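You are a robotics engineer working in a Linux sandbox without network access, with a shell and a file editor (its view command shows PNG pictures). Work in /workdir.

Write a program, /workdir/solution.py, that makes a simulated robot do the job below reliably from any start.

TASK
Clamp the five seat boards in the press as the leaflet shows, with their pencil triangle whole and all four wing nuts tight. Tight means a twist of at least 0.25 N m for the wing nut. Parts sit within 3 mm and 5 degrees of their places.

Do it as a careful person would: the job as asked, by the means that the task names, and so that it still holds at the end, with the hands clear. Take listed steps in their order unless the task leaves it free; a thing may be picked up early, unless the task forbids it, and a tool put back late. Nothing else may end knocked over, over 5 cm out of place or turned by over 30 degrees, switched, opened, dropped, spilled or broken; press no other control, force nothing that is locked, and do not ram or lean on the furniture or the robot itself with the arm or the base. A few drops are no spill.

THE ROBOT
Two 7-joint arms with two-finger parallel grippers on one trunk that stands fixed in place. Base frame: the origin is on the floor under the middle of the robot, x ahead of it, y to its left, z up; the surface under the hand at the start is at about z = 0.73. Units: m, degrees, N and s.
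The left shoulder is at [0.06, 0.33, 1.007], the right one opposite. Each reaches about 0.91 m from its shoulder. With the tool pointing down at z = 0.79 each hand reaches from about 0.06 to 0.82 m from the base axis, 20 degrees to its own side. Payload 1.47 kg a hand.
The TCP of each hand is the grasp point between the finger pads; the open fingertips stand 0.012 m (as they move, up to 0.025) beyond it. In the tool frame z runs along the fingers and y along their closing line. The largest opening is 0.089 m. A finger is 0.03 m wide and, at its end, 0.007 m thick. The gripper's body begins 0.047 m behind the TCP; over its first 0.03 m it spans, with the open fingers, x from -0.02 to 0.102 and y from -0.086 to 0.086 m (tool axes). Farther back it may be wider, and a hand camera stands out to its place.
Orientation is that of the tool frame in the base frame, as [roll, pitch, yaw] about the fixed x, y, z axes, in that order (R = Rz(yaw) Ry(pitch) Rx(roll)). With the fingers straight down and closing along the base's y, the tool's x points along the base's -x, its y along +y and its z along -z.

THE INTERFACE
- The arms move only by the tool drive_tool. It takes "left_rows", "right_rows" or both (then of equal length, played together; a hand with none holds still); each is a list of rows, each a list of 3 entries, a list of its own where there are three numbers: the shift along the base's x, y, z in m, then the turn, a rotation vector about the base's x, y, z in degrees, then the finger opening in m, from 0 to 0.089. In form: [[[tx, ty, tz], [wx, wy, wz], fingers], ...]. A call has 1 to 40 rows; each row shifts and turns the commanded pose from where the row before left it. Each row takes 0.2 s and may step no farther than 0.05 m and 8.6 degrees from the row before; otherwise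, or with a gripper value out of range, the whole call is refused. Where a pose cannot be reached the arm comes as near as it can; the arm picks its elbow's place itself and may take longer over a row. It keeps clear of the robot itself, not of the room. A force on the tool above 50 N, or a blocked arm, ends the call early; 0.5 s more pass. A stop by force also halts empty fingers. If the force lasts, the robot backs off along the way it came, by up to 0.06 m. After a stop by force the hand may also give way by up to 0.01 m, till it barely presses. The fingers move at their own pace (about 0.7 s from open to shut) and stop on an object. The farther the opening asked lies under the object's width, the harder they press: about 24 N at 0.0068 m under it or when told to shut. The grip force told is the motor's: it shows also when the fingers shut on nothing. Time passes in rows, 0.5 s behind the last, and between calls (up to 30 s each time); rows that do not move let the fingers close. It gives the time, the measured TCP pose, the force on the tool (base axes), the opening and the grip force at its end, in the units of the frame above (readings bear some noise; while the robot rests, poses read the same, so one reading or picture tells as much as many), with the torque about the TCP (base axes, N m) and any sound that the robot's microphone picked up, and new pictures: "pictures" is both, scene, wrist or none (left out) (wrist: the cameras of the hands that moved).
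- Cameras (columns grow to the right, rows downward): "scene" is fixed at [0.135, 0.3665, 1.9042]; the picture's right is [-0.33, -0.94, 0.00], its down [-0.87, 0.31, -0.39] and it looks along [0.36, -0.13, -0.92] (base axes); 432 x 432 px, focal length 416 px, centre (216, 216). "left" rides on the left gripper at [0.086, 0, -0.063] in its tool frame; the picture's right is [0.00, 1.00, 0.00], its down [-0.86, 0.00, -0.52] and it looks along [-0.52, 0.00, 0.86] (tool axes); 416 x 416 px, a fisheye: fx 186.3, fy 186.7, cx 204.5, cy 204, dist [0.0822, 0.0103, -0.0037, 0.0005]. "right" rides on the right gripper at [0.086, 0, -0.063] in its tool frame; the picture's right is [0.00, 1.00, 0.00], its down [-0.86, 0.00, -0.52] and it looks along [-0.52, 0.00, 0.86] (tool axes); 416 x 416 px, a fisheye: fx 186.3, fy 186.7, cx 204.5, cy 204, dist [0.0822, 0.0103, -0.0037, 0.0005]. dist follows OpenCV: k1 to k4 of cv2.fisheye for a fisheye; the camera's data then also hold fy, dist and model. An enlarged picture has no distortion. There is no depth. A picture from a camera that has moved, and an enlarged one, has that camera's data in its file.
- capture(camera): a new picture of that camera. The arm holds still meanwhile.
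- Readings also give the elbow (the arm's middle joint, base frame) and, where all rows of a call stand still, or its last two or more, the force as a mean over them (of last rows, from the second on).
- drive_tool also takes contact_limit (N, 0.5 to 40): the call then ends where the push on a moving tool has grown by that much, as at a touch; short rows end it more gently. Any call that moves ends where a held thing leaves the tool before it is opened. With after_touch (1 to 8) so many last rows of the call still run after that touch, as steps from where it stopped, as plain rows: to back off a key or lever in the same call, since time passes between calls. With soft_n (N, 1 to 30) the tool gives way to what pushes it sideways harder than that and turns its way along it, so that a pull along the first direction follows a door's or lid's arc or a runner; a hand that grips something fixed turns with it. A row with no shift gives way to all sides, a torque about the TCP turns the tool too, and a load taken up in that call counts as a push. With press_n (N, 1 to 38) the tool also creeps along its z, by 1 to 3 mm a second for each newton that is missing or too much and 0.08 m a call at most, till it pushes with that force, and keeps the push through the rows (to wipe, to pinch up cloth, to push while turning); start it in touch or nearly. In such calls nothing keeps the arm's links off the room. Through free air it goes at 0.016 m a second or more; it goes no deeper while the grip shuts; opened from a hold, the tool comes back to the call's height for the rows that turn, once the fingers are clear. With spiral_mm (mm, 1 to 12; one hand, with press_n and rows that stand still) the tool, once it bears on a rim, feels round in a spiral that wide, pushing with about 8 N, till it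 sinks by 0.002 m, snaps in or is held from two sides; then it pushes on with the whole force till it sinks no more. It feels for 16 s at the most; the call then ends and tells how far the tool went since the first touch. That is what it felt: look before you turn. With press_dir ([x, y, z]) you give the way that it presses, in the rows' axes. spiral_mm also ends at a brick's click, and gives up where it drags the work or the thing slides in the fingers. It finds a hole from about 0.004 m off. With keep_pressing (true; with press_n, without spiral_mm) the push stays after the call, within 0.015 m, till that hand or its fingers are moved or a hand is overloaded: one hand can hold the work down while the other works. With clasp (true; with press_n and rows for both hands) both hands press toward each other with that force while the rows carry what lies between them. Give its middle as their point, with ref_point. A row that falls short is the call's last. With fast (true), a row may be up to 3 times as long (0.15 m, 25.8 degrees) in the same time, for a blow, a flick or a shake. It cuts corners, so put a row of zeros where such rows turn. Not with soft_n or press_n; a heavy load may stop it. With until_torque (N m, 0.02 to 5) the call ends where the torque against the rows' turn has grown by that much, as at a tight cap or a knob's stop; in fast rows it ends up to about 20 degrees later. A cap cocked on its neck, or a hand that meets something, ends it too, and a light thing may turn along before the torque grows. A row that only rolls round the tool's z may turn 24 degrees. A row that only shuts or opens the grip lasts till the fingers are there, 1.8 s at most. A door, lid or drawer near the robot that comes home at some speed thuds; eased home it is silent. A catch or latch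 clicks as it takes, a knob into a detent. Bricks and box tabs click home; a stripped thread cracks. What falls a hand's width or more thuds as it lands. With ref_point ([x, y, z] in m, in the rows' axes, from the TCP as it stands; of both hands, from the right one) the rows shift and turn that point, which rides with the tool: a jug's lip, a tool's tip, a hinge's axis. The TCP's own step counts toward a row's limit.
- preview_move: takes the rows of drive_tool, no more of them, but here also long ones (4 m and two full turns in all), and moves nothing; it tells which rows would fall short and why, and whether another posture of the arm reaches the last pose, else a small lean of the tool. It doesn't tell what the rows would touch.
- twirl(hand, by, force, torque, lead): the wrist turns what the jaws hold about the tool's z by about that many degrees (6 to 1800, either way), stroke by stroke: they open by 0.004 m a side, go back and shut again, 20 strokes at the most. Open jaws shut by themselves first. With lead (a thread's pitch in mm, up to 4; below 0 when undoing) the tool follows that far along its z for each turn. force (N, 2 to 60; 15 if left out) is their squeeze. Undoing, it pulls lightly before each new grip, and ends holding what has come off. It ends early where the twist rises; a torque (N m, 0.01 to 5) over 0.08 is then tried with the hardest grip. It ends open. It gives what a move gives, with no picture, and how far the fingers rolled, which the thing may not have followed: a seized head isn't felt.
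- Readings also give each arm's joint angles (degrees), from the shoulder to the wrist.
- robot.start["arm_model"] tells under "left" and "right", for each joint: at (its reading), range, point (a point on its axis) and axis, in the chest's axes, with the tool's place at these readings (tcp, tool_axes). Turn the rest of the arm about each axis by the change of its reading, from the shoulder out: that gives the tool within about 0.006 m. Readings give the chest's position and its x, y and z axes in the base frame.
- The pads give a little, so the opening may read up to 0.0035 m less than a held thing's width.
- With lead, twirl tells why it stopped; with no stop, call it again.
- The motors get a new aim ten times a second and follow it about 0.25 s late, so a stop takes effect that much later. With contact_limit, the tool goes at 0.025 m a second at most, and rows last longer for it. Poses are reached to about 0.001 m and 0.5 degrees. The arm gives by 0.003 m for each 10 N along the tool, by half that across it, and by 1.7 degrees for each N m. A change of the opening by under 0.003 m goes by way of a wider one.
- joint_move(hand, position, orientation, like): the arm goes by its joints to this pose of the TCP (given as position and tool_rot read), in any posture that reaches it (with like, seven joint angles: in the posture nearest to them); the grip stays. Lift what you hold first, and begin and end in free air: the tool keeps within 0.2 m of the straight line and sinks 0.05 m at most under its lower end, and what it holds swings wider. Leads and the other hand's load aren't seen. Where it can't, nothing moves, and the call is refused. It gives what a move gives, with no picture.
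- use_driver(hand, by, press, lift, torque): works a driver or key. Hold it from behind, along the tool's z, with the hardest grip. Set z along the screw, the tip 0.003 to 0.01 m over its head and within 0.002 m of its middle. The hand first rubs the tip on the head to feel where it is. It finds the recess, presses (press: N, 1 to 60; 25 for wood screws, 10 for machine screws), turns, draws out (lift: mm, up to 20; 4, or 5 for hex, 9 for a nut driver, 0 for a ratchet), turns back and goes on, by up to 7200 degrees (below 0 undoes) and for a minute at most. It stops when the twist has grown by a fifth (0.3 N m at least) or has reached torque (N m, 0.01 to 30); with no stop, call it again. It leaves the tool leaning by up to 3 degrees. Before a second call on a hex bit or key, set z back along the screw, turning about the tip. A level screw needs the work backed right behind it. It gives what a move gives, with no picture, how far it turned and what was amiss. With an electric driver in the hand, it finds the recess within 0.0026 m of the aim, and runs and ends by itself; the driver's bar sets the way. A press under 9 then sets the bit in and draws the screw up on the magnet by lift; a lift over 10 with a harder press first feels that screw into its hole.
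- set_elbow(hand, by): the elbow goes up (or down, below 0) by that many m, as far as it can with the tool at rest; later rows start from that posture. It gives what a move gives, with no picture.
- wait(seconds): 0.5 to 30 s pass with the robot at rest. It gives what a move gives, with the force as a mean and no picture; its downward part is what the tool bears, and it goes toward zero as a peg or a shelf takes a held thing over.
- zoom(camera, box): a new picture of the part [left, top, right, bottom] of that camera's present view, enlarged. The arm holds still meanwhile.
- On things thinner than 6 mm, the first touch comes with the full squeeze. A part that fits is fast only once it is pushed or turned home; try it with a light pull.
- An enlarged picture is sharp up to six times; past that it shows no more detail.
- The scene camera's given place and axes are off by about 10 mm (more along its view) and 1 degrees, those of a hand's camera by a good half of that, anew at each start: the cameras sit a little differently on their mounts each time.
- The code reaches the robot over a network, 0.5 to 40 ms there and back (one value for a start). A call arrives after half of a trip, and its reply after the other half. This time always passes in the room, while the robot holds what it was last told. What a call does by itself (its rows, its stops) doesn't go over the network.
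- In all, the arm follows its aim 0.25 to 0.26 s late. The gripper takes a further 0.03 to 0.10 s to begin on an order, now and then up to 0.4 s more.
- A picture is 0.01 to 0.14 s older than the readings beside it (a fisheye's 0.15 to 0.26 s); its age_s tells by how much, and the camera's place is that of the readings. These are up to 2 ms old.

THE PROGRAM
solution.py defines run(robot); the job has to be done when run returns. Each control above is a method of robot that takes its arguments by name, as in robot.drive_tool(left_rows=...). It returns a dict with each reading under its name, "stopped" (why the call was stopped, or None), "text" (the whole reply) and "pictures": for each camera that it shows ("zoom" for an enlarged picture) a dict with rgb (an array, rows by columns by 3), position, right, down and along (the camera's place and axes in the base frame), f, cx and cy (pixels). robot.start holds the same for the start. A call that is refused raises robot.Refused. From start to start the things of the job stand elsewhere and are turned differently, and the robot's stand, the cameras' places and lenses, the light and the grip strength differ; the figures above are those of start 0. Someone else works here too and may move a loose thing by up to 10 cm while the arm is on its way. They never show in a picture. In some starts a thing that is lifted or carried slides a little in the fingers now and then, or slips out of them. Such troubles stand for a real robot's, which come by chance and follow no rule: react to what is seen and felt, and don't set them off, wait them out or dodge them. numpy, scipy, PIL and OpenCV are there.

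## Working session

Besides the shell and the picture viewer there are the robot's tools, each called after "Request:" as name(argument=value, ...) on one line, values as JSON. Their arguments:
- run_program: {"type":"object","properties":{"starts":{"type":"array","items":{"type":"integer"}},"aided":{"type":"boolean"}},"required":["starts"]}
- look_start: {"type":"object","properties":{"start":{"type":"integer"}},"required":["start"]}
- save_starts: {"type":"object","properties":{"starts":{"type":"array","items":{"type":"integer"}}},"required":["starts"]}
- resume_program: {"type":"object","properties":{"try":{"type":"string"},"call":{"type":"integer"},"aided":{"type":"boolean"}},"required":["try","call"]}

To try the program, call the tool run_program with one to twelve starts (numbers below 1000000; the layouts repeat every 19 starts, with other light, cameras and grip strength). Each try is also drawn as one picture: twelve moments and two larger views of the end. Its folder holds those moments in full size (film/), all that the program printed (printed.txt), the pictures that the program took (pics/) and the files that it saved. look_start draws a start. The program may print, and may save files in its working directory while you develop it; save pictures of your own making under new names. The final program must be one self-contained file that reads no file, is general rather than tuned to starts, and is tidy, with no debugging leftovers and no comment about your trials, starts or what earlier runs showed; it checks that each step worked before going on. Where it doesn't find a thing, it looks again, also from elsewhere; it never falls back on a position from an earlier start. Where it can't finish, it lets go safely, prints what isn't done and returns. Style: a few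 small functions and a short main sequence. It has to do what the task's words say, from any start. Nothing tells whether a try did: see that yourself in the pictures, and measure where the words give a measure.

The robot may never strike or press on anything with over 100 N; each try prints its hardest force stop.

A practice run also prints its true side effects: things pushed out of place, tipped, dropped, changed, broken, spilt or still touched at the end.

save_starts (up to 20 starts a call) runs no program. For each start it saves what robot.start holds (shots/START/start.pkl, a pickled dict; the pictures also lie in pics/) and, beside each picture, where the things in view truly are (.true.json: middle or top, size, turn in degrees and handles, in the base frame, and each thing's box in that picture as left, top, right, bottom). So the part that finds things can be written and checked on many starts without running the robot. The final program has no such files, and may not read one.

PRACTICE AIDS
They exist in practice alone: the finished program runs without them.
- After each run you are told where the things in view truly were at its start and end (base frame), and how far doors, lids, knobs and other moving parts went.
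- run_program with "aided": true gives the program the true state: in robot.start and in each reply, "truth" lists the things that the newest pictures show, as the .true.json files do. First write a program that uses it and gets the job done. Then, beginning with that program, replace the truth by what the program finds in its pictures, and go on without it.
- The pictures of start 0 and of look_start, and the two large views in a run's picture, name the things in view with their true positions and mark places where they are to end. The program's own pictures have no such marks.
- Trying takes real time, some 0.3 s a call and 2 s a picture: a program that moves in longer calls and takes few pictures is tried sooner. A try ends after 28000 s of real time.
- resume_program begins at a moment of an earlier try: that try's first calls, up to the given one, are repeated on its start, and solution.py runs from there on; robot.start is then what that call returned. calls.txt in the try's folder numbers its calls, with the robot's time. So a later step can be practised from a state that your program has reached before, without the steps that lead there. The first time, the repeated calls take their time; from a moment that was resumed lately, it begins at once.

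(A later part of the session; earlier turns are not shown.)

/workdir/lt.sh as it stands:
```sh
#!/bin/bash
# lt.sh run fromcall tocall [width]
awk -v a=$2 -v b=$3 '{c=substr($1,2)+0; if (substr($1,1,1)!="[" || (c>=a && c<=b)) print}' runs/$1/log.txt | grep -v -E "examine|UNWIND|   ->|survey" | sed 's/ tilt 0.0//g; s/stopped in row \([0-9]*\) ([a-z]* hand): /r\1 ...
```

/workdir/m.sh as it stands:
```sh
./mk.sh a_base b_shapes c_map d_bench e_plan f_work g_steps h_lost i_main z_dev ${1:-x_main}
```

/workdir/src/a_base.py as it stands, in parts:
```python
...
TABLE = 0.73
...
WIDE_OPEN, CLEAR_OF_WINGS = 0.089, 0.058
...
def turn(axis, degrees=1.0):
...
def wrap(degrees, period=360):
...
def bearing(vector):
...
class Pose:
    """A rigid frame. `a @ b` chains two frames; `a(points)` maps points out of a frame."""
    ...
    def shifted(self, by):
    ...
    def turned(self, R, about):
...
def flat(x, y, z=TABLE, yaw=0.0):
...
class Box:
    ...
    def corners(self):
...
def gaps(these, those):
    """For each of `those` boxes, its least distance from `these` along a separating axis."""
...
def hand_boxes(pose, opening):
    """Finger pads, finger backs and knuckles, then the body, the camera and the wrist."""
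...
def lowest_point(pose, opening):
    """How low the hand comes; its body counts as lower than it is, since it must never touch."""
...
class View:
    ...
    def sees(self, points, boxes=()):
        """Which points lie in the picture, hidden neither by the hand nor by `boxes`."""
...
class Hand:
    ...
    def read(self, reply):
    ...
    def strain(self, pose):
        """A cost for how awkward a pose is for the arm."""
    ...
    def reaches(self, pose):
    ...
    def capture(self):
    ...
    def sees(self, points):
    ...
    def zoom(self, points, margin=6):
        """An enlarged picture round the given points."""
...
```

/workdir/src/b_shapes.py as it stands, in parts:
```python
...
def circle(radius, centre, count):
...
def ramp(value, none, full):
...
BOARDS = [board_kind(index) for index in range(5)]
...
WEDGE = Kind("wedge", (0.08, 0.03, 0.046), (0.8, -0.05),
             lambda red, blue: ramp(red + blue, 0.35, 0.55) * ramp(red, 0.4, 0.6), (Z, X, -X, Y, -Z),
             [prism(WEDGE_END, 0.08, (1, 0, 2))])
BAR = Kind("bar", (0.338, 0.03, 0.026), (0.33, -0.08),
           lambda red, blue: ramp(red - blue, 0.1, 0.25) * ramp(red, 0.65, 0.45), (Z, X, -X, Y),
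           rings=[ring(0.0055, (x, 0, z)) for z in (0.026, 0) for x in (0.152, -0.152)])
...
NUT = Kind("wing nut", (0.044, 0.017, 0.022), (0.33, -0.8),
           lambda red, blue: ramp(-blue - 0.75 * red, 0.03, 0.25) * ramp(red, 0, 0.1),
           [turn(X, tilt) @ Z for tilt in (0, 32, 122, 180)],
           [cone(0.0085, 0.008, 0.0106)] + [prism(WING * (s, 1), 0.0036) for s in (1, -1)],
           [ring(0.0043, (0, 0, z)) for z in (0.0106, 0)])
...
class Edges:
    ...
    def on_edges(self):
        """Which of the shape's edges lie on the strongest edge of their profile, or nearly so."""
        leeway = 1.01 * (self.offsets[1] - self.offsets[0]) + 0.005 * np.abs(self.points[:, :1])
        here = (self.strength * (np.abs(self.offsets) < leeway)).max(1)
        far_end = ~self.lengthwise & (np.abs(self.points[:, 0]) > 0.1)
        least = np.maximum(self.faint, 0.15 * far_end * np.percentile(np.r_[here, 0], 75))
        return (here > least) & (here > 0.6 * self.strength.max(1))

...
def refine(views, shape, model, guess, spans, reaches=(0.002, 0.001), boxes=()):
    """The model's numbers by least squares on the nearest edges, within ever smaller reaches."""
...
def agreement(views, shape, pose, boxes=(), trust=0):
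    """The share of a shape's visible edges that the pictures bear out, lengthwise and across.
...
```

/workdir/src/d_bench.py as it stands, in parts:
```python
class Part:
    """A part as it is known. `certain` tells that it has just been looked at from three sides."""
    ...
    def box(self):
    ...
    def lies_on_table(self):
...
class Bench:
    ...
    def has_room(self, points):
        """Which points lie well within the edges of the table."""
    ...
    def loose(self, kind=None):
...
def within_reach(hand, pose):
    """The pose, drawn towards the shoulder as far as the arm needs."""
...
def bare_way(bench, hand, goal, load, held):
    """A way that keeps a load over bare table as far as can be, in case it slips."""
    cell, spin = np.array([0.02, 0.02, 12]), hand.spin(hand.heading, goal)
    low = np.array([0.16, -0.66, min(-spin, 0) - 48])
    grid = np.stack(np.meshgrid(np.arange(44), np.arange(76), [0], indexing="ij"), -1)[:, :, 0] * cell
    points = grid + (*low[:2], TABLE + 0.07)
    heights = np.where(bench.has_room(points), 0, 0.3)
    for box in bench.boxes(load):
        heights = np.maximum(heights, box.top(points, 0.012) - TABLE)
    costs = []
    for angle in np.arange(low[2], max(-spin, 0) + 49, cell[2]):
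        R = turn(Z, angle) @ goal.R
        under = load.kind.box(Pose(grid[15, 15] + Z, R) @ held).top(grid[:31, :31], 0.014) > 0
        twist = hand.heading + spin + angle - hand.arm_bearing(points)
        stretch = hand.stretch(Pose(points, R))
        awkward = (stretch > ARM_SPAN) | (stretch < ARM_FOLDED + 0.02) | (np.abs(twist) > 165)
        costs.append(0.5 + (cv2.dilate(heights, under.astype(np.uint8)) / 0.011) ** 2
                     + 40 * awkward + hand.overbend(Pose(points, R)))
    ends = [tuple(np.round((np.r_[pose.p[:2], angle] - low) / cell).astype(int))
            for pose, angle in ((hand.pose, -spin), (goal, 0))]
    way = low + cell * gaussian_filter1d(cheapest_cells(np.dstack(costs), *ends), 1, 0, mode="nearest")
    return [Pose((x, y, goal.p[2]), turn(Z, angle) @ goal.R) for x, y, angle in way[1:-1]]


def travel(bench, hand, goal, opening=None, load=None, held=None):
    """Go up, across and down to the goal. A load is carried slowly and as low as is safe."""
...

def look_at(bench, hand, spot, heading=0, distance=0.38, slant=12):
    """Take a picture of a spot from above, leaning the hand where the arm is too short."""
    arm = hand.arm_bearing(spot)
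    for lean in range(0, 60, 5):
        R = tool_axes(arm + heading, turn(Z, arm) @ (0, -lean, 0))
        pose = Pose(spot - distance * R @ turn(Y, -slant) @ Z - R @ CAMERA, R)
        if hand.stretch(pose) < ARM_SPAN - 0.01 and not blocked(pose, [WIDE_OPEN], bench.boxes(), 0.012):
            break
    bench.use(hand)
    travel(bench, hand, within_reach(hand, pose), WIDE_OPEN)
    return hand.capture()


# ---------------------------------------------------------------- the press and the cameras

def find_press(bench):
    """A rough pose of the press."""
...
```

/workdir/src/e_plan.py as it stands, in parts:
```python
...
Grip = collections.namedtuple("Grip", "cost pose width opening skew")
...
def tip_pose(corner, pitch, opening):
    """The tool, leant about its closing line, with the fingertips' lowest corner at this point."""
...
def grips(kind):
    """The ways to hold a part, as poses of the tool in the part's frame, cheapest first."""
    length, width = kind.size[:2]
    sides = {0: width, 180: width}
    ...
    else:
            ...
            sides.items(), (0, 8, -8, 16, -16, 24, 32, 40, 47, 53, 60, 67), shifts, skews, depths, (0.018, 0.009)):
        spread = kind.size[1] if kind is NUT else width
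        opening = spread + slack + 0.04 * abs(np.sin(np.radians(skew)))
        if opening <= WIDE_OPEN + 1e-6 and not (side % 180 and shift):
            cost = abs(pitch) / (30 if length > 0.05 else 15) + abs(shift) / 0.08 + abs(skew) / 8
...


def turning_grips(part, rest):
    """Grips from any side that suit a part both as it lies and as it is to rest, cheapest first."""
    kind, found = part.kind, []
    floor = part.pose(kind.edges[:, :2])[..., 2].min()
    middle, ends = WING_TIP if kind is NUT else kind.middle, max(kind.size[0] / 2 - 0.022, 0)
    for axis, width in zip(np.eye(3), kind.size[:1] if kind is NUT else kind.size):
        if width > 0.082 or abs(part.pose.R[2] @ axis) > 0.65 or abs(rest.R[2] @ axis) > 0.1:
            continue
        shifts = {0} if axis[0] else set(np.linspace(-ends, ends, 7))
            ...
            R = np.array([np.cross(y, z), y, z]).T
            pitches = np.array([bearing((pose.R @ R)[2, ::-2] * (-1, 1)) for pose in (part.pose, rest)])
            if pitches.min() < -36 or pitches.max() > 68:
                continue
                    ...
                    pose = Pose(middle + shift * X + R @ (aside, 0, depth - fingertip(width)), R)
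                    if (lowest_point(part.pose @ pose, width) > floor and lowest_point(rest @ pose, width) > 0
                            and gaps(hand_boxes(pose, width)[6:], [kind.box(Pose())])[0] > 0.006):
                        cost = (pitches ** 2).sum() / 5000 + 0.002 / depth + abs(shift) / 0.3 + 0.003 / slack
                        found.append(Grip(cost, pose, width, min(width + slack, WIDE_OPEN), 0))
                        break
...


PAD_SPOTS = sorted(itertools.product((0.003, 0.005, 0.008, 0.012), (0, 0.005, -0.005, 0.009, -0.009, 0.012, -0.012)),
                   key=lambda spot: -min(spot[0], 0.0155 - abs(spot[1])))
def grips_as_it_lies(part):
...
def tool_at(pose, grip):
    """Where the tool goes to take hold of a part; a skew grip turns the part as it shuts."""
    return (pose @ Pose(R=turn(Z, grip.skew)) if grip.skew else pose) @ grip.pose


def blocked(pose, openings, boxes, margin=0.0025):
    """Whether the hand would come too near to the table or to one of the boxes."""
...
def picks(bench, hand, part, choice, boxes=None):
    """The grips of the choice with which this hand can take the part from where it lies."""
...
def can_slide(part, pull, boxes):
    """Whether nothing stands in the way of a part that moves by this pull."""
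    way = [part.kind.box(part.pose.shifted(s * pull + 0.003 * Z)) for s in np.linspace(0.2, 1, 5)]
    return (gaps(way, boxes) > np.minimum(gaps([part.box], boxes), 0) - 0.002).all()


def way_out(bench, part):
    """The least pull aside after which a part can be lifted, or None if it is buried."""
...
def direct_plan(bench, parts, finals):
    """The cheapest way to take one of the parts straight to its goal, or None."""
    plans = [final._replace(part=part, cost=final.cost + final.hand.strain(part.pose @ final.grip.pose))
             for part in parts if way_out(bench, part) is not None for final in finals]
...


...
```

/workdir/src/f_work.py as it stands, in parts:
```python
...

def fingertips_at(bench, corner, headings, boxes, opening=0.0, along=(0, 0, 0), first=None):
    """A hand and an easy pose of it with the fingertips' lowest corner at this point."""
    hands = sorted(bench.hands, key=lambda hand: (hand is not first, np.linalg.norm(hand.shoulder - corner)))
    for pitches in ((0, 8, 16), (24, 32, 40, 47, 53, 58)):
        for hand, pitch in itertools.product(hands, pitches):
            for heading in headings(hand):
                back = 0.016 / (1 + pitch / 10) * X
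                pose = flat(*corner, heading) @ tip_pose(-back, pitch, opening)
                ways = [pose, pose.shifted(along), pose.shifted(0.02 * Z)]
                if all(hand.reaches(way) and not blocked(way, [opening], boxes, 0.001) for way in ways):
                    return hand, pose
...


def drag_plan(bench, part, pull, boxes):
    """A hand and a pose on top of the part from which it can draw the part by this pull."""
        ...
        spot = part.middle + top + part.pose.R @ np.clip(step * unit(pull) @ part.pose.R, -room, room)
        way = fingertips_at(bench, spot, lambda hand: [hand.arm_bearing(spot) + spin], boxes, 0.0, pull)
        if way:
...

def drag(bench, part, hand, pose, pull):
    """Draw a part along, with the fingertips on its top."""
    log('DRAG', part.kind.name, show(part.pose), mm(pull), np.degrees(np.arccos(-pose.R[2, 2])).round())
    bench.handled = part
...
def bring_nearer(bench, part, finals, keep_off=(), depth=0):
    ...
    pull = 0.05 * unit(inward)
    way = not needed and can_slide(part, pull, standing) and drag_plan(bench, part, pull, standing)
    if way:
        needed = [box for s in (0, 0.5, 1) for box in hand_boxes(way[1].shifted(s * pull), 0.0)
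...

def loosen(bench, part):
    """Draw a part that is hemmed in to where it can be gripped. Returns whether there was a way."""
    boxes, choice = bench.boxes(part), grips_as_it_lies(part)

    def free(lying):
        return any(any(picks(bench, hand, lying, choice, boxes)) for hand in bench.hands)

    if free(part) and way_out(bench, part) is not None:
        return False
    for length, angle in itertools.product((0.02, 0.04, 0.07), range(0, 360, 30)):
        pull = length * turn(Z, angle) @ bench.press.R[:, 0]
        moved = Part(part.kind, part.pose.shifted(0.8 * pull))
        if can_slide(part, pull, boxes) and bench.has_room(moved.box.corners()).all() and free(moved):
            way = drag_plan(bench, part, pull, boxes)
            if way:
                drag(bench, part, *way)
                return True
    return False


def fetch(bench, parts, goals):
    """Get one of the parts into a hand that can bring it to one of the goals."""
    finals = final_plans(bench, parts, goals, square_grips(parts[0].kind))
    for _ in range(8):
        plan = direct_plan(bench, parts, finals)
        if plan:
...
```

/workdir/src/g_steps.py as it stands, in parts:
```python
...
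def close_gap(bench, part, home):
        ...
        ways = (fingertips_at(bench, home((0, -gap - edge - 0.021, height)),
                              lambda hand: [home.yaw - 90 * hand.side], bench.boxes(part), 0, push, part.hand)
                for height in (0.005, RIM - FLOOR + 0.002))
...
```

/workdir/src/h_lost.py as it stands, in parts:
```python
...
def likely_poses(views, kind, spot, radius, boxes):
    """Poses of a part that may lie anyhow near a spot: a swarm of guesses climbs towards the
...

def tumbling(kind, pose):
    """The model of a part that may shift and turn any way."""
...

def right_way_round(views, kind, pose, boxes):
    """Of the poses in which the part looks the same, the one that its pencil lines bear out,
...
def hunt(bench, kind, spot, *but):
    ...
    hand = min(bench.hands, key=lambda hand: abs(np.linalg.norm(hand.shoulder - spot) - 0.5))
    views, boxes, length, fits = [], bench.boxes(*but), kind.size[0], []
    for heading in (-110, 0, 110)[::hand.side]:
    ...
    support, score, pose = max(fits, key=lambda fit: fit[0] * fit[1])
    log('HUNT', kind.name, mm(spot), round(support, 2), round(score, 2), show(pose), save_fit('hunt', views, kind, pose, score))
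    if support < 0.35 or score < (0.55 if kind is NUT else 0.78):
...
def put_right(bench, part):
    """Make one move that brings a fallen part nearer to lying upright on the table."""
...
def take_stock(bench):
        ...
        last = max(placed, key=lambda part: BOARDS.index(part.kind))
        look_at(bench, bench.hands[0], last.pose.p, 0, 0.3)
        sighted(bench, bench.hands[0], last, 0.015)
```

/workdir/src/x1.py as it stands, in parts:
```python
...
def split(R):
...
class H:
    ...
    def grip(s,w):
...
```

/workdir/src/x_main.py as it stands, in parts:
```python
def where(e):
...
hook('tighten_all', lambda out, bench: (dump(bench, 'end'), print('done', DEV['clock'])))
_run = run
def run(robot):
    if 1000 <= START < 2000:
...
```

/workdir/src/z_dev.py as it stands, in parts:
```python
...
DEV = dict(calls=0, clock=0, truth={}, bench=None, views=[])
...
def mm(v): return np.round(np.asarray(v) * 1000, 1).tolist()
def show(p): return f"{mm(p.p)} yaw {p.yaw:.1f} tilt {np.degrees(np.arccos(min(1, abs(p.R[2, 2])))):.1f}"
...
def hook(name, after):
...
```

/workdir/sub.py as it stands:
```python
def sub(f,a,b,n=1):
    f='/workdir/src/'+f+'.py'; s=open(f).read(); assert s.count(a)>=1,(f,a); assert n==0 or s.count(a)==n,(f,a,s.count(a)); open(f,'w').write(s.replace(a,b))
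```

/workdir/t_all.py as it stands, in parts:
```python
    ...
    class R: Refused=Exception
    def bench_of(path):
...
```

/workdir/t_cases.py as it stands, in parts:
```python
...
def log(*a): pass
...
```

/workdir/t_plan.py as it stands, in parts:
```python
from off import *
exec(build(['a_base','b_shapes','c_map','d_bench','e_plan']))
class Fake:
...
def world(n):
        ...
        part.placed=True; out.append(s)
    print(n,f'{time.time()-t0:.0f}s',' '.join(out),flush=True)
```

```bash
cd /workdir; grep -n "STEP 12" runs/023_start1003/log.txt | head -3; ./lt.sh 023_start1003 880 1330 | grep -v -E "sighted True|wring|spiral|lowered|stop:|pull|in hand" | cut -c1-150 | head -64
```

```text
282:[684 1041s] STEP 12 wing nut
445:[1208 2209s] STEP 12 wing nut
[903] HUNT wing nut [365,146,750] 0.28 0.64 [413,94,748] yaw 80.5 tilt 4.7
[912] HUNT wing nut [365,326,750] 0.17 1.0 [487,185,767] yaw 121.8 tilt 43.6
[923] HUNT wing nut [365,-33,750] 0.23 0.55 [424,90,746] yaw -96.2 tilt 5.8
[934] HUNT wing nut [364,506,750] 0.19 0.0 [234,450,763] yaw 110.8 tilt 58.2
[943] HUNT wing nut [545,146,750] 0.25 0.55 [434,88,750] yaw 77.6 tilt 45.7
[952] HUNT wing nut [545,326,750] 0.2 0.7 [628,220,780] yaw -79.7 tilt 59.8
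[999] HUNT wing nut [545,-33,750] 0.26 0.73 [437,78,754] yaw -109.5 tilt 73.8
[1010] HUNT wing nut [544,506,750] 0.16 0.82 [396,661,755] yaw -70.0 tilt 76.6
[1021] HUNT wing nut [366,-213,750] 0.2 0.93 [224,-288,757] yaw -104.4 tilt 42.8
[1031] HUNT wing nut [364,686,750] 0.16 0.7 [236,804,765] yaw -144.9 tilt 43.9
[1041] HUNT wing nut [725,147,750] 0.17 0.62 [640,64,855] yaw 10.3 tilt 86.4
[1050] HUNT wing nut [725,327,750] 0.16 0.64 [596,269,815] yaw -28.0 tilt 37.8
[1061] HUNT wing nut [546,-213,750] 0.22 0.55 [555,-218,749] yaw 63.6 tilt 6.2
[1072] HUNT wing nut [544,686,750] 0.16 0.0 [693,542,753] yaw 130.7 tilt 80.0
[1083] HUNT wing nut [725,-32,750] 0.17 0.56 [733,78,814] yaw -106.7 tilt 77.9
[1094] HUNT wing nut [724,507,750] 0.17 0.35 [818,372,759] yaw -43.4 tilt 64.4
[1105] HUNT wing nut [366,-393,750] 0.13 0.57 [227,-468,821] yaw 78.6 tilt 88.7
[1114] HUNT wing nut [726,-212,750] 0.2 0.64 [745,-344,757] yaw 49.9 tilt 80.9
[1124] HUNT wing nut [724,687,750] 0.16 0.0 [608,543,731] yaw -162.3 tilt 12.7
[1135] HUNT wing nut [546,-393,750] 0.16 0.0 [668,-571,757] yaw -45.2 tilt 56.1
[1146] HUNT wing nut [884,507,750] 0.17 0.67 [966,389,777] yaw 163.6 tilt 36.9
[1157] HUNT wing nut [726,-392,750] 0.25 0.66 [740,-352,749] yaw 24.0 tilt 21.6
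[1166] HUNT wing nut [886,-212,750] 0.18 0.16 [849,-62,811] yaw 174.4 tilt 76.8
[1177] HUNT wing nut [884,687,750] 0.16 0.82 [980,567,769] yaw -38.8 tilt 32.1
[1188] HUNT wing nut [886,-392,750] 0.15 0.0 [984,-265,782] yaw 18.7 tilt 49.2
[1208] STEP 12 wing nut
[1208] TAKE wing nut left pitch 0 at [0,0,37] open 0.035 skew 0 from [423,95,730] yaw -96.9 [720,299,814] yaw 30.1
[1238] STEP 13 wing nut
[1238] TAKE wing nut right pitch 8 at [-4,0,38] open 0.035 skew 0 from [738,-351,730] yaw 14.4 [720,-5,814] yaw 60.1
[1269] STEP 14 wing nut
[1269] RELAY wing nut right pitch 0 at [0,0,37] open 0.035 skew 0 from [558,-210,730] yaw 62.1 [460,40,730] yaw -30.0
[1282] TAKE wing nut left pitch 0 at [0,0,37] open 0.035 skew 0 from [459,39,730] yaw -30.7 [570,298,814] yaw 30.1
[1314] STEP 15 wing nut
  File "solution.py",line 1976,in attempt
    step(*arguments)
    ~~~~^^^^^^^^^^^^
  File "solution.py",line 1991,in do_job
    assemble(bench)
    ~~~~~~~~^^^^^^^
  File "solution.py",line 1717,in assemble
    screw_on(bench,stud)
    ~~~~~~~~^^^^^^^^^^^^^
  File "solution.py",line 1677,in screw_on
    run_down(bench,nut if nut and nut.placed else start_nut(bench,goals,nut))
                                                   ~~~~~~~~~^^^^^^^^^^^^^^^^^^^
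  File "solution.py",line 1606,in start_nut
    hold,goal = fetch(bench,[perched],[perched.pose]) if perched else fetch(bench,at_hand(bench,NUT),goals)
                                                                                      ~~~~~~~^^^^^^^^^^^^
  File "solution.py",line 1953,in at_hand
    raise Trouble(f"no {kind.name} is found")
<run_path>.Trouble: no wing nut is found

During handling of the above exception,another exception occurred:

Traceback (most recent call last):
  File "solution.py",line 2131,in run
    _run(Spy(robot))
    ~~~~^^^^^^^^^^^^
  File "solution.py",line 2003,in run
    while trouble := attempt(robot,do_job,bench,bool(troubles)):
                     ~~~~~~~^^^^^^^^^^^^^^^^^^^^^^^^^^^^^^^^^^^^^^
  File "solution.py",line 1978,in attempt
    log('TROUBLE',trouble,'@',where(trouble))
                                 ~~~~~^^^^^^^^^
```

```bash
cd /workdir && ./lt.sh 023_start1005 0 460 | grep -B4 -A2 -E "TROUBLE" | grep -v "sighted True" | cut -c1-150 | head -44
```

```text
[94] STEP 0 board 1
[94] TAKE board 1 left pitch 0 at [0,0,30] open 0.066 skew 0 from [660,383,730] yaw 87.5 [645,122,752] yaw -0.2
[99] sighted False board 1 0.33 [652,377,730] yaw 89.7
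[99] TROUBLE the board 1 is not where it was @ assemble lay_board put_in fetch take still_there
[111] HUNT board 1 [660,383,750] 0.75 0.91 [696,420,730] yaw 86.3 tilt 0.6
--
[117] RELAY board 1 left pitch 0 at [80,0,30] open 0.066 skew 0 from [695,420,730] yaw 86.4 [340,320,730] yaw 60.0
[125] FORCED DROP [340,318,758] yaw 59.8 tilt 0.2
[125] TROUBLE the left hand was stopped: LEFT (forced) @ assemble lay_board put_in fetch <genexpr> bring_nearer relay set_down bring travel move
[137] HUNT board 1 [339,318,750] 0.61 0.88 [348,325,730] yaw 60.0 tilt 0.6
--
[184]    stop: r6 touch
[184]    pushed [0,-27,10] [-0.4 -0.5  0]
[190]    gap [0,-24,0]
[190] TROUBLE board 1 does not slide home @ assemble lay_board close_gap
[199] sighted False board 1 0.44 [645,122,752] yaw -0.2
[202]    stop: r19 touch
--
[334]    stop: r39 LEFT
[335] FORCED DROP [500,139,786] yaw -85.8 tilt 3.7
[335] TROUBLE the left hand was stopped: LEFT (forced) @ assemble lay_board put_in into_tray bring travel move
[347] HUNT board 4 [500,139,750] 0.48 0.94 [480,182,750] yaw -90.2 tilt 0.6
[350] sighted False board 4 0.51 [479,182,730] yaw -90.1
--
[430] TAKE bar right pitch 32 at [-2,0,43] open 0.048 skew 0 from [770,-471,730] yaw 5.2 [719,45,772] yaw 89.8
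[443] FORCED DROP [772,-20,789] yaw 80.6 tilt 0.4
[443] TROUBLE the right hand was stopped: LEFT (forced) @ assemble lay put_in over_stud bring travel move
[455] HUNT bar [772,-20,750] 0.78 0.96 [817,-44,745] yaw -85.2 tilt 5.1
[455] TROUBLE the bar cannot be taken from where it lies @ .. put_right
```

```bash
cd /workdir && ./lt.sh 023_start1003 684 900 | grep -v -E "^ |^Trace|^<|^$|^During|^Runtime" | grep -v -E "sighted True (board|washer|bar)" | cut -c1-170 | head -70; grep -E "^(18[2-5]) " runs/023_start1005/joints.txt | cut -c1-140; ./lt.sh 023_start1005 150 184 | tail -12
```

```text
[684] STEP 12 wing nut
[684] TAKE wing nut left pitch 0 at [-0,-0,37] open 0.035 skew 0 from [323,-151,730] yaw 124.6 [720,299,814] yaw -149.9
[689] sighted True wing nut 0.89 [324,-150,730] yaw 125.2
[692] sighted True wing nut 0.84 [323,-150,730] yaw 125.4
[695]    stop: r24 LEFT
[695] TROUBLE the left hand was stopped: r24 LEFT
[707] HUNT wing nut [463,4,750] 0.59 0.9 [415,-25,744] yaw 32.6 tilt 56.6
[707] RELAY wing nut left pitch -65 at [0,-11,-5] open 0.062 skew 0 from [415,-25,744] yaw 32.6 tilt 56.6 [428,115,742] yaw 60.0 tilt 58.0
[715]    stop: r5 touch
[715]    lowered [0,-0,5] [-0.4  0.4 -0]
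[727] HUNT wing nut [420,119,750] 0.59 0.86 [427,115,744] yaw -119.9 tilt 57.5
[727] TURN wing nut right pitch -60 at [0,-23,13] open 0.062 skew 0 from [427,115,744] yaw 60.1 tilt 57.5 [385,2,734] yaw 120.0 tilt 32.0
[734] FORCED DROP [386,2,762] yaw 120.2 tilt 32.1
[734] TROUBLE the right hand was stopped: LEFT (forced) @ .. put_right relay set_down bring travel move
[748] HUNT wing nut [381,-0,750] 0.51 0.91 [393,17,738] yaw -88.0 tilt 89.4
[748] RELAY wing nut right pitch -16 at [9,0,37] open 0.055 skew -30 from [423,32,730] yaw 122.4 [420,120,730] yaw 60.0
[750] sighted True wing nut 0.78 [424,31,730] yaw 122.6
[753] sighted True wing nut 0.70 [424,31,730] yaw 122.4
[757] FORCED DROP [417,104,758] yaw 72.7 tilt 0.2
[757] TROUBLE the right hand was stopped: LEFT (forced) @ .. put_right bring_nearer <genexpr> bring_nearer relay set_down bring travel move
[770] HUNT wing nut [417,104,750] 0.53 0.8 [422,95,731] yaw -96.4 tilt 0.7
[770] DRAG wing nut [393,17,738] yaw -88.0 tilt 89.4 [-36,34,0] 0.0
[773]    touch [0,0,-3] [ 0.8 -0.2 -0]
[774]    dragged [-35,32,-6] [ 1.9 -1.6  6]
[785] HUNT wing nut [368,52,750] 0.59 0.9 [370,41,738] yaw -85.9 tilt 88.9
[785] DRAG wing nut [370,41,738] yaw -85.9 tilt 88.9 [-36,34,0] 0.0
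[788]    touch [-0,-0,-3] [ 0.5 -0.1  0]
[789]    dragged [-34,31,-6] [ 1.6 -2.6  6]
[800] HUNT wing nut [345,76,750] 0.59 0.9 [344,67,739] yaw 93.1 tilt 86.9
[800] DRAG wing nut [344,67,739] yaw -86.9 tilt 86.9 [-36,33,0] 0.0
[803]    touch [-1,1,-2] [ 0.6 -0.6  0. ]
[804]    dragged [-34,33,-7] [ 2.4 -2.   7]
[816] HUNT wing nut [318,101,750] 0.58 0.9 [315,94,738] yaw 92.7 tilt 87.5
[816] DRAG wing nut [315,94,738] yaw -87.3 tilt 87.5 [-36,33,0] 0.0
[819]    touch [-0,-0,-3] [-0.5  0.1 -0]
[820]    dragged [-33,35,-7] [ 2.3 -3.3  7]
[831] HUNT wing nut [290,129,750] 0.59 0.91 [282,129,738] yaw -88.4 tilt 89.1
[831] DRAG wing nut [282,129,738] yaw -88.4 tilt 89.1 [-37,33,0] nan
[834]    touch [1,0,-5] [ 0.6  0.4 -0]
[835]    dragged [-33,34,-6] [ 0.5 -2.2  6]
[846] HUNT wing nut [255,163,750] 0.61 0.93 [247,164,739] yaw -88.5 tilt 86.6
[846] DRAG wing nut [247,164,739] yaw -88.5 tilt 86.6 [-37,33,0] 0.0
[849]    touch [-0,-0,-3] [0.9 0.  0. ]
[850]    dragged [-36,33,-6] [ 2.1 -3.5  8]
[853]    NOTE right hand out of reach,approached as far as the arm can: row 11 (row 11: the arm would meet the other arm; short by 0.005 m and 4.0 degrees)
[856]    NOTE right hand out of reach,approached as far as the arm can: row 1 (row 1: the arm would meet the other arm; short by 0.004 m and 0.0 degrees)
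[861] HUNT wing nut [221,197,750] 0.59 0.92 [215,195,739] yaw 90.3 tilt 87.2
[861] DRAG wing nut [215,195,739] yaw -89.7 tilt 87.2 [-37,32,0] 0.0
[864]    touch [0,0,-3] [ 0.4 -0.6  0]
[865]    dragged [-36,33,-12] [0.  0.4 0]
[866]    NOTE heard: thud
[868]    NOTE right hand out of reach,approached as far as the arm can: row 3 (row 3: the arm would meet the other arm; short by 0.007 m and 7.0 degrees)
[871]    NOTE right hand out of reach,approached as far as the arm can: row 1 (row 1: the arm would meet the other arm; short by 0.034 m and 0.0 degrees)
[874]    NOTE right hand out of reach,approached as far as the arm can: row 1 (row 1: the arm would meet the other arm; short by 0.007 m and 0.0 degrees)
[876] HUNT wing nut [188,228,750] 0.16 0.82 [175,200,741] yaw -86.8 tilt 77.1
[877]    NOTE right hand out of reach,approached as far as the arm can: row 1 (row 1: the arm would meet the other arm; short by 0.011 m and 0.0 degrees)
[886] sighted True wing nut 0.84 [557,-209,730] yaw 62.0
[889] sighted True wing nut 0.69 [738,-351,730] yaw 14.5
[892] sighted True wing nut 0.86 [423,95,730] yaw -97.1
183 right [0.6439, 0.0809, 0.8033] [179.7, -8.0, 89.7] [16.5, 62.1, 32.9, 57.2, -25.1, 62.5, -46.3] 0.0
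184 right [0.6459, 0.083, 0.7941] [179.8, -8.0, 89.6] [17.1, 63.6, 32.5, 55.7, -25.2, 62.2, -46.5] 0.0
185 right [0.6458, 0.0808, 0.7942] [179.8, -8.0, 89.7] [16.7, 63.3, 32.6, 56.4, -25.2, 61.9, -46.6] 0.0
[161]    lowered [0,-0,0] [-0.6  1.   0]
[166] sighted True board 1 1.00 [644,122,752] yaw -0.3
[168]    stop: r6 touch
[168]    pushed [1,-28,10] [-0.3 -0.3 -0]
[174] sighted True board 1 1.00 [646,122,752] yaw -0.2
[174]    gap [0,-24,0]
[176]    stop: r6 touch
[176]    pushed [0,-28,10] [-0.4 -0.1  0]
[182] sighted True board 1 1.00 [646,122,752] yaw -0.3
[182]    gap [0,-24,0]
[184]    stop: r6 touch
[184]    pushed [0,-27,10] [-0.4 -0.5  0]
```

```bash
cd /workdir && ./lt.sh 023_start1003 0 680 | grep -v -E "^ |^Trace|^<|^$|^During|^Runtime" | grep -B5 -A2 -E "TROUBLE (the board 5|some|the bar is)" | cut -c1-150; ./lt.sh 023_start1004 0 1680 | grep -B3 -A2 -E "TROUBLE the washer" | cut -c1-150
```

```text
[286] TAKE board 5 left pitch 0 at [0,0,36] open 0.062 skew 0 from [601,473,730] yaw 100.6 [645,57,752] yaw 0.1
[290] sighted True board 5 1.00 [601,472,730] yaw 100.5
[295] sighted True board 5 1.00 [601,472,730] yaw 100.5
[301]    in hand 0.99 [0,-0,-0] [-0.  -0.3  0. ] moved 0.4 board 5 0.99 [651,57,795] yaw -0.0 tilt 3.4
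[303]    stop: r2 LEFT
[303] TROUBLE the board 5 is not in the fingers @ assemble lay_board put_in check
[315] HUNT board 5 [651,58,750] 0.8 0.92 [652,54,758] yaw -177.7 tilt 3.7
[315] RELAY board 5 left pitch 0 at [0,0,31] open 0.062 skew 0 from [652,54,758] yaw 2.3 tilt 3.7 [460,200,730] yaw -90.0
--
[376]    gap [-0,0,0]
[376] STEP 5 wedge
[376] RELAY wedge right pitch 47 at [28,-0,56] open 0.055 skew 24 from [901,-128,730] yaw 136.7 [460,80,730] yaw 120.0
[381] sighted True wedge 0.97 [901,-128,730] yaw 136.7
[383]    stop: r5 touch
[383] TROUBLE something is in the way of the wedge @ assemble lay put_in fetch <genexpr> bring_nearer relay take
[395] HUNT wedge [901,-128,750] 0.64 0.96 [900,-129,731] yaw 138.6 tilt 0.7
[398] sighted True wedge 0.88 [900,-129,730] yaw 138.4
[402] sighted True board 5 1.00 [645,74,752] yaw 0.2
[402] STEP 5 wedge
[402] RELAY wedge right pitch 67 at [37,-0,52] open 0.055 skew 24 from [900,-129,730] yaw 138.4 [460,80,730] yaw 120.0
[405] sighted True wedge 0.85 [900,-129,730] yaw 138.7
[407]    stop: r5 touch
[407] TROUBLE something is in the way of the wedge @ assemble lay put_in fetch <genexpr> bring_nearer relay take
[419] HUNT wedge [900,-129,750] 0.61 0.93 [900,-131,730] yaw -39.3 tilt 1.4
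[422] sighted True wedge 0.93 [899,-131,730] yaw -39.4
--
[505] sighted True bar 1.00 [657,-147,730] yaw 179.8
[509] FORCED DROP [464,-110,757] yaw -93.0 tilt 0.2
[509] TROUBLE the right hand was stopped: LEFT (forced) @ assemble lay put_in over_stud bring travel move
[523] HUNT bar [464,-110,750] 0.77 0.99 [446,-127,746] yaw -95.9 tilt 86.5
[523] TURN bar right pitch 0 at [101,13,13] open 0.044 skew 0 from [446,-127,746] yaw 84.1 tilt 86.5 [447,240,899] yaw 180.0 tilt 90.0
[527] TROUBLE the bar is not in the fingers @ .. put_right relay take check
[539] HUNT bar [459,-128,750] 0.72 1.0 [458,-128,731] yaw -96.3 tilt 3.5
[542] sighted True wing nut 0.83 [323,-151,730] yaw 124.6
[570] STEP 11 washer
[570] RELAY washer right pitch 16 at [2,0,29] open 0.044 skew 0 from [826,-425,730] yaw -14.5 [580,-200,730] yaw 0.0
[574] sighted False washer 0.55 [826,-425,730] yaw -14.5
[574] TROUBLE the washer is not where it was @ assemble lay put_in fetch <genexpr> bring_nearer relay take still_there
[586] HUNT washer [826,-425,750] 0.82 1.0 [826,-424,730] yaw 40.9 tilt 2.0
[589] sighted True wing nut 0.85 [687,-353,730] yaw 105.6
```

```bash
cd /workdir && ./lt.sh 023_start1003 419 440 | grep -v -E "^ |^Trace|^<|^$|^During|^Runtime" | cut -c1-150;  grep -E "^(38[2-3]|40[67]|52[4-7]) " runs/023_start1003/joints.txt | cut -c1-80; python fitm.py 023_start1003:381 023_start1003:405 023_start1003:523 023_start1004:574 0.6
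```

```text
[419] HUNT wedge [900,-129,750] 0.61 0.93 [900,-131,730] yaw -39.3 tilt 1.4
[422] sighted True wedge 0.93 [899,-131,730] yaw -39.4
[427] sighted True board 5 1.00 [644,74,752] yaw 0.2
[427] STEP 5 wedge
[427] RELAY wedge right pitch 53 at [-31,0,41] open 0.064 skew 24 from [899,-131,730] yaw -39.4 [460,80,730] yaw -60.0
[430] sighted True wedge 0.89 [898,-133,730] yaw -39.1
[433] sighted True wedge 1.00 [899,-132,730] yaw -39.2
[437] FORCED DROP [487,-243,761] yaw -95.7 tilt 0.3
[437] TROUBLE the right hand was stopped: LEFT (forced) @ assemble lay put_in fetch <genexpr> bring_nearer relay set_down bring travel move
382 right [0.8731, -0.1188, 0.806] [-179.8, -46.9, -19.3] [19.9, 74.3, -2.7, 41.
383 right [0.8736, -0.118, 0.7954] [-179.6, -47.0, -19.4] [20.0, 76.1, -3.2, 39.
406 right [0.8637, -0.1185, 0.8026] [-179.5, -66.9, -17.9] [6.9, 71.4, 27.5, 57.
407 right [0.8652, -0.1186, 0.7946] [179.4, -67.0, -16.7] [7.3, 72.8, 27.0, 56.0
524 right [0.4648, -0.025, 0.8114] [175.8, 34.4, 81.5] [27.1, 41.3, 26.2, 89.5, 
525 right [0.4688, -0.0282, 0.782] [175.3, 34.8, 81.6] [27.6, 44.2, 25.0, 89.8, 
526 right [0.4696, -0.0284, 0.7612] [175.8, 34.5, 81.9] [27.6, 46.4, 24.4, 89.6,
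527 right [0.4696, -0.0279, 0.7627] [175.9, 34.5, 81.6] [27.6, 46.4, 24.4, 89.3,
```

View /workdir/m.png

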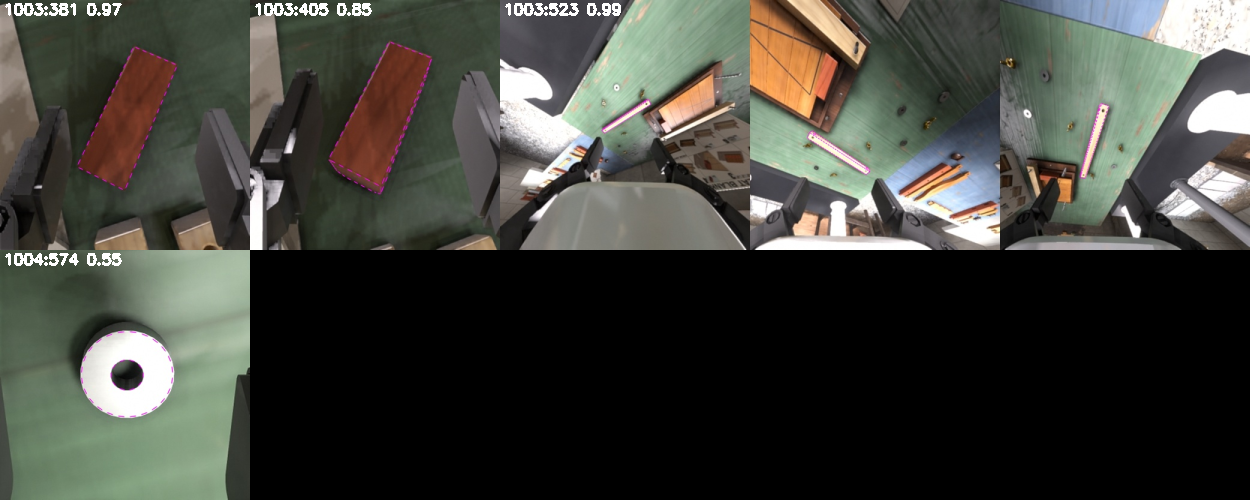

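```bash
cd /workdir && python - <<'EOF'
from sub import sub
sub('b_shapes','leeway = 1.01 * (self.offsets[1] - self.offsets[0]) + 0.005','leeway = max(1.01 * (self.offsets[1] - self.offsets[0]), 0.0003) + 0.005')
sub('e_plan','''        spread = kind.size[1] if kind is NUT else width
        opening = spread + slack + 0.04 * abs(np.sin(np.radians(skew)))
''','''        spread = kind.size[1] if kind is NUT else width / np.cos(np.radians(skew))
        lever = min(length / 2, abs(shift) + max(0.02, depth * np.tan(np.radians(abs(pitch))) + 0.004))
        opening = spread + slack + 2 * lever * abs(np.sin(np.radians(skew)))
''')
sub('e_plan','''    """Grips from any side that suit a part both as it lies and as it is to rest, cheapest first."""
    kind, found = part.kind, []
''','''    """Grips from any side that suit a part both as it lies and as it is to rest, cheapest first.
    A nut that lies on its hub has one wing down; it is gripped level and from straight above."""
    kind, found = part.kind, []
    on_hub = kind is NUT and abs(part.pose.R[2, 2]) < 0.3
    skew = wrap(bearing(part.pose.R[2]) - 90, 180) if on_hub else 0
    lying = part.pose @ Pose(R=turn(Z, skew))
''')
sub('e_plan','abs(part.pose.R[2] @ axis) > 0.65','abs(lying.R[2] @ axis) > 0.65')
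sub('e_plan','for pose in (part.pose, rest)])','for pose in (lying, rest)])')
sub('e_plan','if pitches.min() < -36 or pitches.max() > 68:','if pitches.min() < -36 or pitches.max() > 68 or on_hub and abs(pitches[0]) > 3:')
sub('e_plan','lowest_point(part.pose @ pose, width) > floor','lowest_point(lying @ pose, width) > floor')
sub('e_plan','found.append(Grip(cost, pose, width, min(width + slack, WIDE_OPEN), 0))','found.append(Grip(cost, pose, width, min(width + slack, WIDE_OPEN), skew))')
sub('e_plan','(0.003, 0.005, 0.008, 0.012)','(0.003, 0.005, 0.007, 0.008, 0.012)')
sub('e_plan','''    return (pose @ Pose(R=turn(Z, grip.skew)) if grip.skew else pose) @ grip.pose''','''    return (pose @ Pose(R=turn(Z, grip.skew)) if grip.skew else pose) @ grip.pose''')
sub('e_plan','final.hand.strain(part.pose @ final.grip.pose))','final.hand.strain(tool_at(part.pose, final.grip)))')
# fingertips
sub('f_work','''def fingertips_at(bench, corner, headings, boxes, opening=0.0, along=(0, 0, 0), first=None):
    """A hand and an easy pose of it with the fingertips' lowest corner at this point."""
    hands = sorted(bench.hands, key=lambda hand: (hand is not first, np.linalg.norm(hand.shoulder - corner)))
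''','''def fingertips_at(bench, spot, headings, boxes, along, first=None, pressing=True):
    """A hand and an easy pose of it from which the shut fingers can stroke along from this spot.
    For pressing, their lowest corner is near the spot; otherwise their middle is."""
    hands = sorted(bench.hands, key=lambda hand: (hand is not first, np.linalg.norm(hand.shoulder - spot)))
''')
sub('f_work','''                back = 0.016 / (1 + pitch / 10) * X
                pose = flat(*corner, heading) @ tip_pose(-back, pitch, opening)
''','''                pose = flat(*spot, heading) @ tip_pose(-0.016 / (1 + pressing * pitch / 10) * X, pitch, 0)
''')
sub('f_work','not blocked(way, [opening], boxes, 0.001)','not blocked(way, [0], boxes, 0.001)')
sub('f_work','spin], boxes, 0.0, pull)','spin], boxes, pull)')
sub('g_steps','bench.boxes(part), 0, push, part.hand)','bench.boxes(part), push, part.hand, False)')
sub('f_work','''    way = not needed and can_slide(part, pull, standing) and drag_plan(bench, part, pull, standing)
''','''    far = not needed and np.linalg.norm(inward) > 0.62
    way = far and can_slide(part, pull, standing) and drag_plan(bench, part, pull, standing)
''')
s=open('src/f_work.py').read(); a=s.index('def loosen('); b=s.index('def fetch(')
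s=s[:a]+'''def loosen(bench, part):
    """Draw a part that leans or is hemmed in to where it can be gripped, or else to where it
    lies freer and nearer. Returns whether there was a way."""
    boxes, choice = bench.boxes(part), grips_as_it_lies(part)

    def merit(pull):
        moved = Part(part.kind, part.pose.shifted(0.8 * pull))
        beyond = min(np.linalg.norm((hand.shoulder - moved.middle)[:2]) for hand in bench.hands) - 0.6
        return (any(any(picks(bench, hand, moved, choice, boxes)) for hand in bench.hands)
                + min(gaps([moved.box], boxes).min(), 0.02) - max(beyond, 0) - 0.2 * np.linalg.norm(pull))

    if merit(0 * X) > 0.5 and way_out(bench, part) is not None:
        return False
    pulls = [length * turn(Z, angle) @ bench.press.R[:, 0]
             for length in (0.02, 0.04, 0.07, 0.12) for angle in range(0, 360, 30)]
    pulls = [pull for pull in pulls if can_slide(part, pull, boxes) and bench.has_room(part.middle + pull)]
    for pull in sorted(pulls, key=merit, reverse=True):
        way = drag_plan(bench, part, pull, boxes)
        if way:
            drag(bench, part, *way)
            return True
    return False


'''+s[b:]
s=s.replace("np.degrees(np.arccos(-pose.R[2, 2])).round()","np.degrees(np.arccos(min(1, -pose.R[2, 2]))).round()")
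open('src/f_work.py','w').write(s)
sub('e_plan','for s in np.linspace(0.2, 1, 5)]','for s in np.linspace(0, 1, 9)[1:]]')
# keep loads away from places where they could not be picked up again
sub('d_bench','''    heights = np.where(bench.has_room(points), 0, 0.3)
''','''    far = np.min([np.linalg.norm((points - arm.shoulder)[..., :2], axis=-1) for arm in bench.hands], 0)
    heights = np.where(bench.has_room(points), 0.1 * ramp(far, 0.71, 0.79), 0.3)
''')
sub('d_bench','''    """A way that keeps a load over bare table as far as can be, in case it slips."""''','''    """A way that keeps a load over bare table within reach as far as can be, in case it slips."""''')
# looking and picture apart
sub('d_bench','''def look_at(bench, hand, spot, heading=0, distance=0.38, slant=12):
    """Take a picture of a spot from above, leaning the hand where the arm is too short."""''','''def aim_at(bench, hand, spot, heading, distance, slant=12):
    """Point the camera at a spot from above, leaning the hand where the arm is too short."""''')
sub('d_bench','''    travel(bench, hand, within_reach(hand, pose), WIDE_OPEN)
    return hand.capture()
''','''    travel(bench, hand, within_reach(hand, pose), WIDE_OPEN)


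def look_at(bench, hand, spot, heading, distance=0.38):
    aim_at(bench, hand, spot, heading, distance)
    return hand.capture()
''')
sub('h_lost','look_at(bench, bench.hands[0], last.pose.p, 0, 0.3)','aim_at(bench, bench.hands[0], last.pose.p, 0, 0.3)')
s=open('src/h_lost.py').read(); a=s.index('    views, boxes, length, fits'); b=s.index("    log('HUNT'")
s=s[:a]+'''    views, boxes, length = [], bench.boxes(*but), kind.size[0]
    for heading in (-110, 0, 110)[::hand.side]:
        aim_at(bench, hand, spot, heading, 0.24 + 0.35 * length, 25)
        views.append(hand.zoom(circle(0.1 + length / 2, spot, 12)))
    support, score, pose = max(((support, *fitted(views, kind, pose, boxes))
                                for pose, support in likely_poses(views, kind, spot, 0.1, boxes)),
                               key=lambda fit: fit[0] * fit[1])
    if kind is BAR:
        ends = [hand.zoom(end, 12) for end in np.split(kind.box(pose).corners(), 2) if hand.sees(end.mean(0))]
        rolled = [pose.turned(turn(pose.R[:, 0], roll), pose(kind.middle)) for roll in (0, 90)]
        pose = max((fitted(views + ends, kind, guess, boxes) for guess in rolled), key=lambda fit: fit[0])[1]
        log('   rolls', [round(fitted(views + ends, kind, guess, boxes)[0], 2) for guess in rolled], len(ends))
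'''+s[b:]
a=s.index('def tumbling('); b=s.index('def right_way_round(')
s=s[:a]+'''def fitted(views, kind, pose, boxes):
    """Refine the pose of a part that may shift and turn any way. Returns how well it fits, and it."""
    def model(numbers):
        return pose.turned(turn(pose.R @ numbers[3:]), pose(kind.middle)).shifted(numbers[:3])

    spans = np.r_[[0.005] * 3, np.minimum(0.3 / kind.size[[1, 0, 0]], 15)]
    best = model(refine(views, kind.shape, model, np.zeros(6), spans, (0.003, 0.002, 0.0012), boxes))
    return agreement(views, kind.shape, best, boxes), best


'''+s[b:]
open('src/h_lost.py','w').write(s)
sub('x_main','''_run = run
''','''def _count(*a):
    DEV['hunts'] = DEV.get('hunts', 0) + 1
    if DEV['hunts'] > 28: raise RuntimeError('hunt cap')
hook('hunt', _count)
_run = run
''')
EOF
./m.sh; cat > t_dbg.py <<'EOF'
from t_cases import *
import t_cases
def go(b,part,n=6):
    t_cases.OUT=[]; t0=time.time()
    try:
        for k in range(n):
            if part.lies_on_table(): break
            put_right(b,part)
    except Trouble as e: t_cases.OUT.append('FAIL')
    print(part.kind.name,' '.join(t_cases.OUT),mm(part.middle),f'{time.time()-t0:.0f}s',flush=True)
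for roll in (18,-18):
  for y in (0,100,200):
    b=bench_of('runs/021_start6/state/step12.pkl'); part=b.loose(NUT)[0]
    part.pose=flat(.4,.3,TABLE+.0085,y)@Pose(R=turn(X,89)@turn(Z,roll)); go(b,part)
b=bench_of('runs/023_start1005/state/t455.pkl'); part=[p for p in b.loose(BAR) if not p.lies_on_table()][0]
print(show(part.pose), mm(b.fixtures[-2].pose.p)); go(b,part)
b=bench_of('runs/022_start1003/state/t126.pkl'); part=b.loose(BOARDS[0])[0]; print(show(part.pose)); go(b,part,2)
EOF
python t_dbg.py;  (OMP_NUM_THREADS=1 timeout 560 python t_plan.py 0 1 2 3 4 5 6 7 8 9 > /tmp/c1.txt 2>&1 &  OMP_NUM_THREADS=1 timeout 560 python t_plan.py 10 11 12 13 14 15 16 17 18 > /tmp/c2.txt 2>&1; wait); cat /tmp/c1.txt /tmp/c2.txt | grep -o -E "^[0-9]+ |wee:[^ ]*" | tr '\n' ' '
```

```text
2161 solution.py
wing nut win0:r49>60w4 [420.0, 240.0, 741.0] 0s
wing nut drag20 win0:l46>67w4 [420.0, 240.0, 741.0] 1s
wing nut win0:r46>67w4 [420.0, 240.0, 741.0] 0s
wing nut win0:r44>53w4 [420.0, 240.0, 741.0] 0s
wing nut drag40 win0:r34>67w4 [420.0, 240.0, 741.0] 1s
wing nut win0:l49>60w4 [420.0, 240.0, 741.0] 0s
[817.6, -44.4, 745.3] yaw -85.2 tilt 5.1 [917.7, 45.6, 859.6]
bar drag40 drag20 drag20 drag20 drag20 drag20 [797.0, -177.8, 758.3] 3s
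[505.0, 281.1, 747.3] yaw -93.5 tilt 46.5
board 1 drag20 drag20 [480.3, 311.5, 754.2] 0s
0  wee:r47w>l0 1  wee:r0 2  wee:r0 3  wee:r0 4  wee:r0 5  wee:r40w>r0 6  wee:r16k12>l0 7  wee:r40>l0 8  wee:r8 9  wee:r53>r0 10  wee:r0 11  wee:r0 12  wee:r0 13  wee:r0 14  wee:r0 15  wee:**[ 16  wee:r67>l0 17  wee:r0 18  wee:r8 
```

```bash
cd /workdir && python - <<'EOF'
from sub import sub
sub('e_plan','if opening <= WIDE_OPEN + 1e-6 and','if opening <= WIDE_OPEN + 0.002 and')
sub('f_work','- 0.2 * np.linalg.norm(pull))','- 0.08 * np.linalg.norm(pull))')
EOF
sed -i 's/turn(X,89)/turn(X,-89)/; s/go(b,part)$/go(b,part,8)/' t_dbg.py; python t_dbg.py; python t_plan.py 15 | grep -o -E "^[0-9]+ |wee:[^ ]*"
```

```text
wing nut win2:l1>58w44 [415.0, 77.1, 741.0] 0s
wing nut win2:r1>58w44 [382.9, 275.0, 741.0] 0s
wing nut win2:l1>58w44 [415.0, 77.1, 741.0] 0s
wing nut win2:l1>58w44 [415.0, 77.1, 741.0] 0s
wing nut win2:r1>58w44 [382.9, 275.0, 741.0] 0s
wing nut win2:l1>58w44 [415.0, 77.1, 741.0] 0s
[817.6, -44.4, 745.3] yaw -85.2 tilt 5.1 [917.7, 45.6, 859.6]
bar drag40 drag40 drag40 drag40 drag20 drag20 drag20 drag20 [796.6, -277.8, 758.3] 3s
[505.0, 281.1, 747.3] yaw -93.5 tilt 46.5
board 1 drag40 drag40 [477.5, 356.1, 754.2] 0s
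15 
wee:**[
```

```bash
cd /workdir && cat > t_dbg2.py <<'EOF'
import sys; sys.argv=['x']
from t_plan import *
b=world(15); w=b.loose(WEDGE)[0]; print(w.pose.p,w.pose.yaw,[ (p.kind.name,p.pose.p[:2].round(2)) for p in b.parts if np.linalg.norm(p.pose.p-w.pose.p)<0.3])
h=b.hands[1]; n=0
for g in grips(WEDGE):
    pose=tool_at(w.pose,g)
    if h.reaches(pose):
        B=b.boxes(w); hb=[x for o in (g.width,g.opening) for x in hand_boxes(pose.shifted(.002*Z),o)]; G=gaps(hb,B)
        print(round(g.cost,1),round(np.degrees(np.arcsin(g.pose.R[2,0]))),g.skew,round(g.width,3),round(g.opening,3),g.pose.p.round(3),G.min().round(4),G.argmin(),round(lowest_point(pose,g.width)-TABLE,3)); n+=1
        if n>14: break
EOF
python t_dbg2.py
```

```text
[ 0.901 -0.128  0.73 ] 137.0 [('wedge', array([ 0.9 , -0.13])), ('bar', array([ 0.67, -0.09])), ('bar', array([ 0.66, -0.15])), ('washer', array([ 0.81, -0.32])), ('washer', array([ 0.72, -0.23])), ('wing nut', array([ 0.74, -0.35]))]
4.8 47 24 0.03 0.083 [ 0.029 -0.     0.056] -0.0152 9 0.028
5.0 60 24 0.03 0.079 [ 0.014 -0.     0.054] -0.0204 9 0.028
5.0 53 24 0.03 0.083 [ 0.031 -0.     0.055] -0.0162 9 0.028
5.1 47 24 0.03 0.074 [ 0.029 -0.     0.056] -0.0108 9 0.028
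5.2 47 24 0.03 0.083 [ 0.029 -0.     0.042] -0.0171 9 0.014
5.2 67 24 0.03 0.083 [ 0.017 -0.     0.052] -0.0206 9 0.025
5.2 60 24 0.03 0.083 [ 0.034 -0.     0.054] -0.0172 9 0.028
5.3 60 24 0.03 0.07 [ 0.014 -0.     0.054] -0.0204 9 0.028
5.3 53 24 0.03 0.074 [ 0.031 -0.     0.055] -0.0117 9 0.028
5.4 60 24 0.03 0.083 [ 0.014 -0.     0.04 ] -0.0278 9 0.014
5.4 53 24 0.03 0.083 [ 0.031 -0.     0.041] -0.0181 9 0.014
5.5 67 24 0.03 0.083 [ 0.037 -0.     0.052] -0.0183 9 0.025
5.5 47 24 0.03 0.074 [ 0.029 -0.     0.042] -0.0162 9 0.014
5.5 67 24 0.03 0.074 [ 0.017 -0.     0.052] -0.0206 9 0.025
5.6 60 24 0.03 0.074 [ 0.034 -0.     0.054] -0.0128 9 0.028
```

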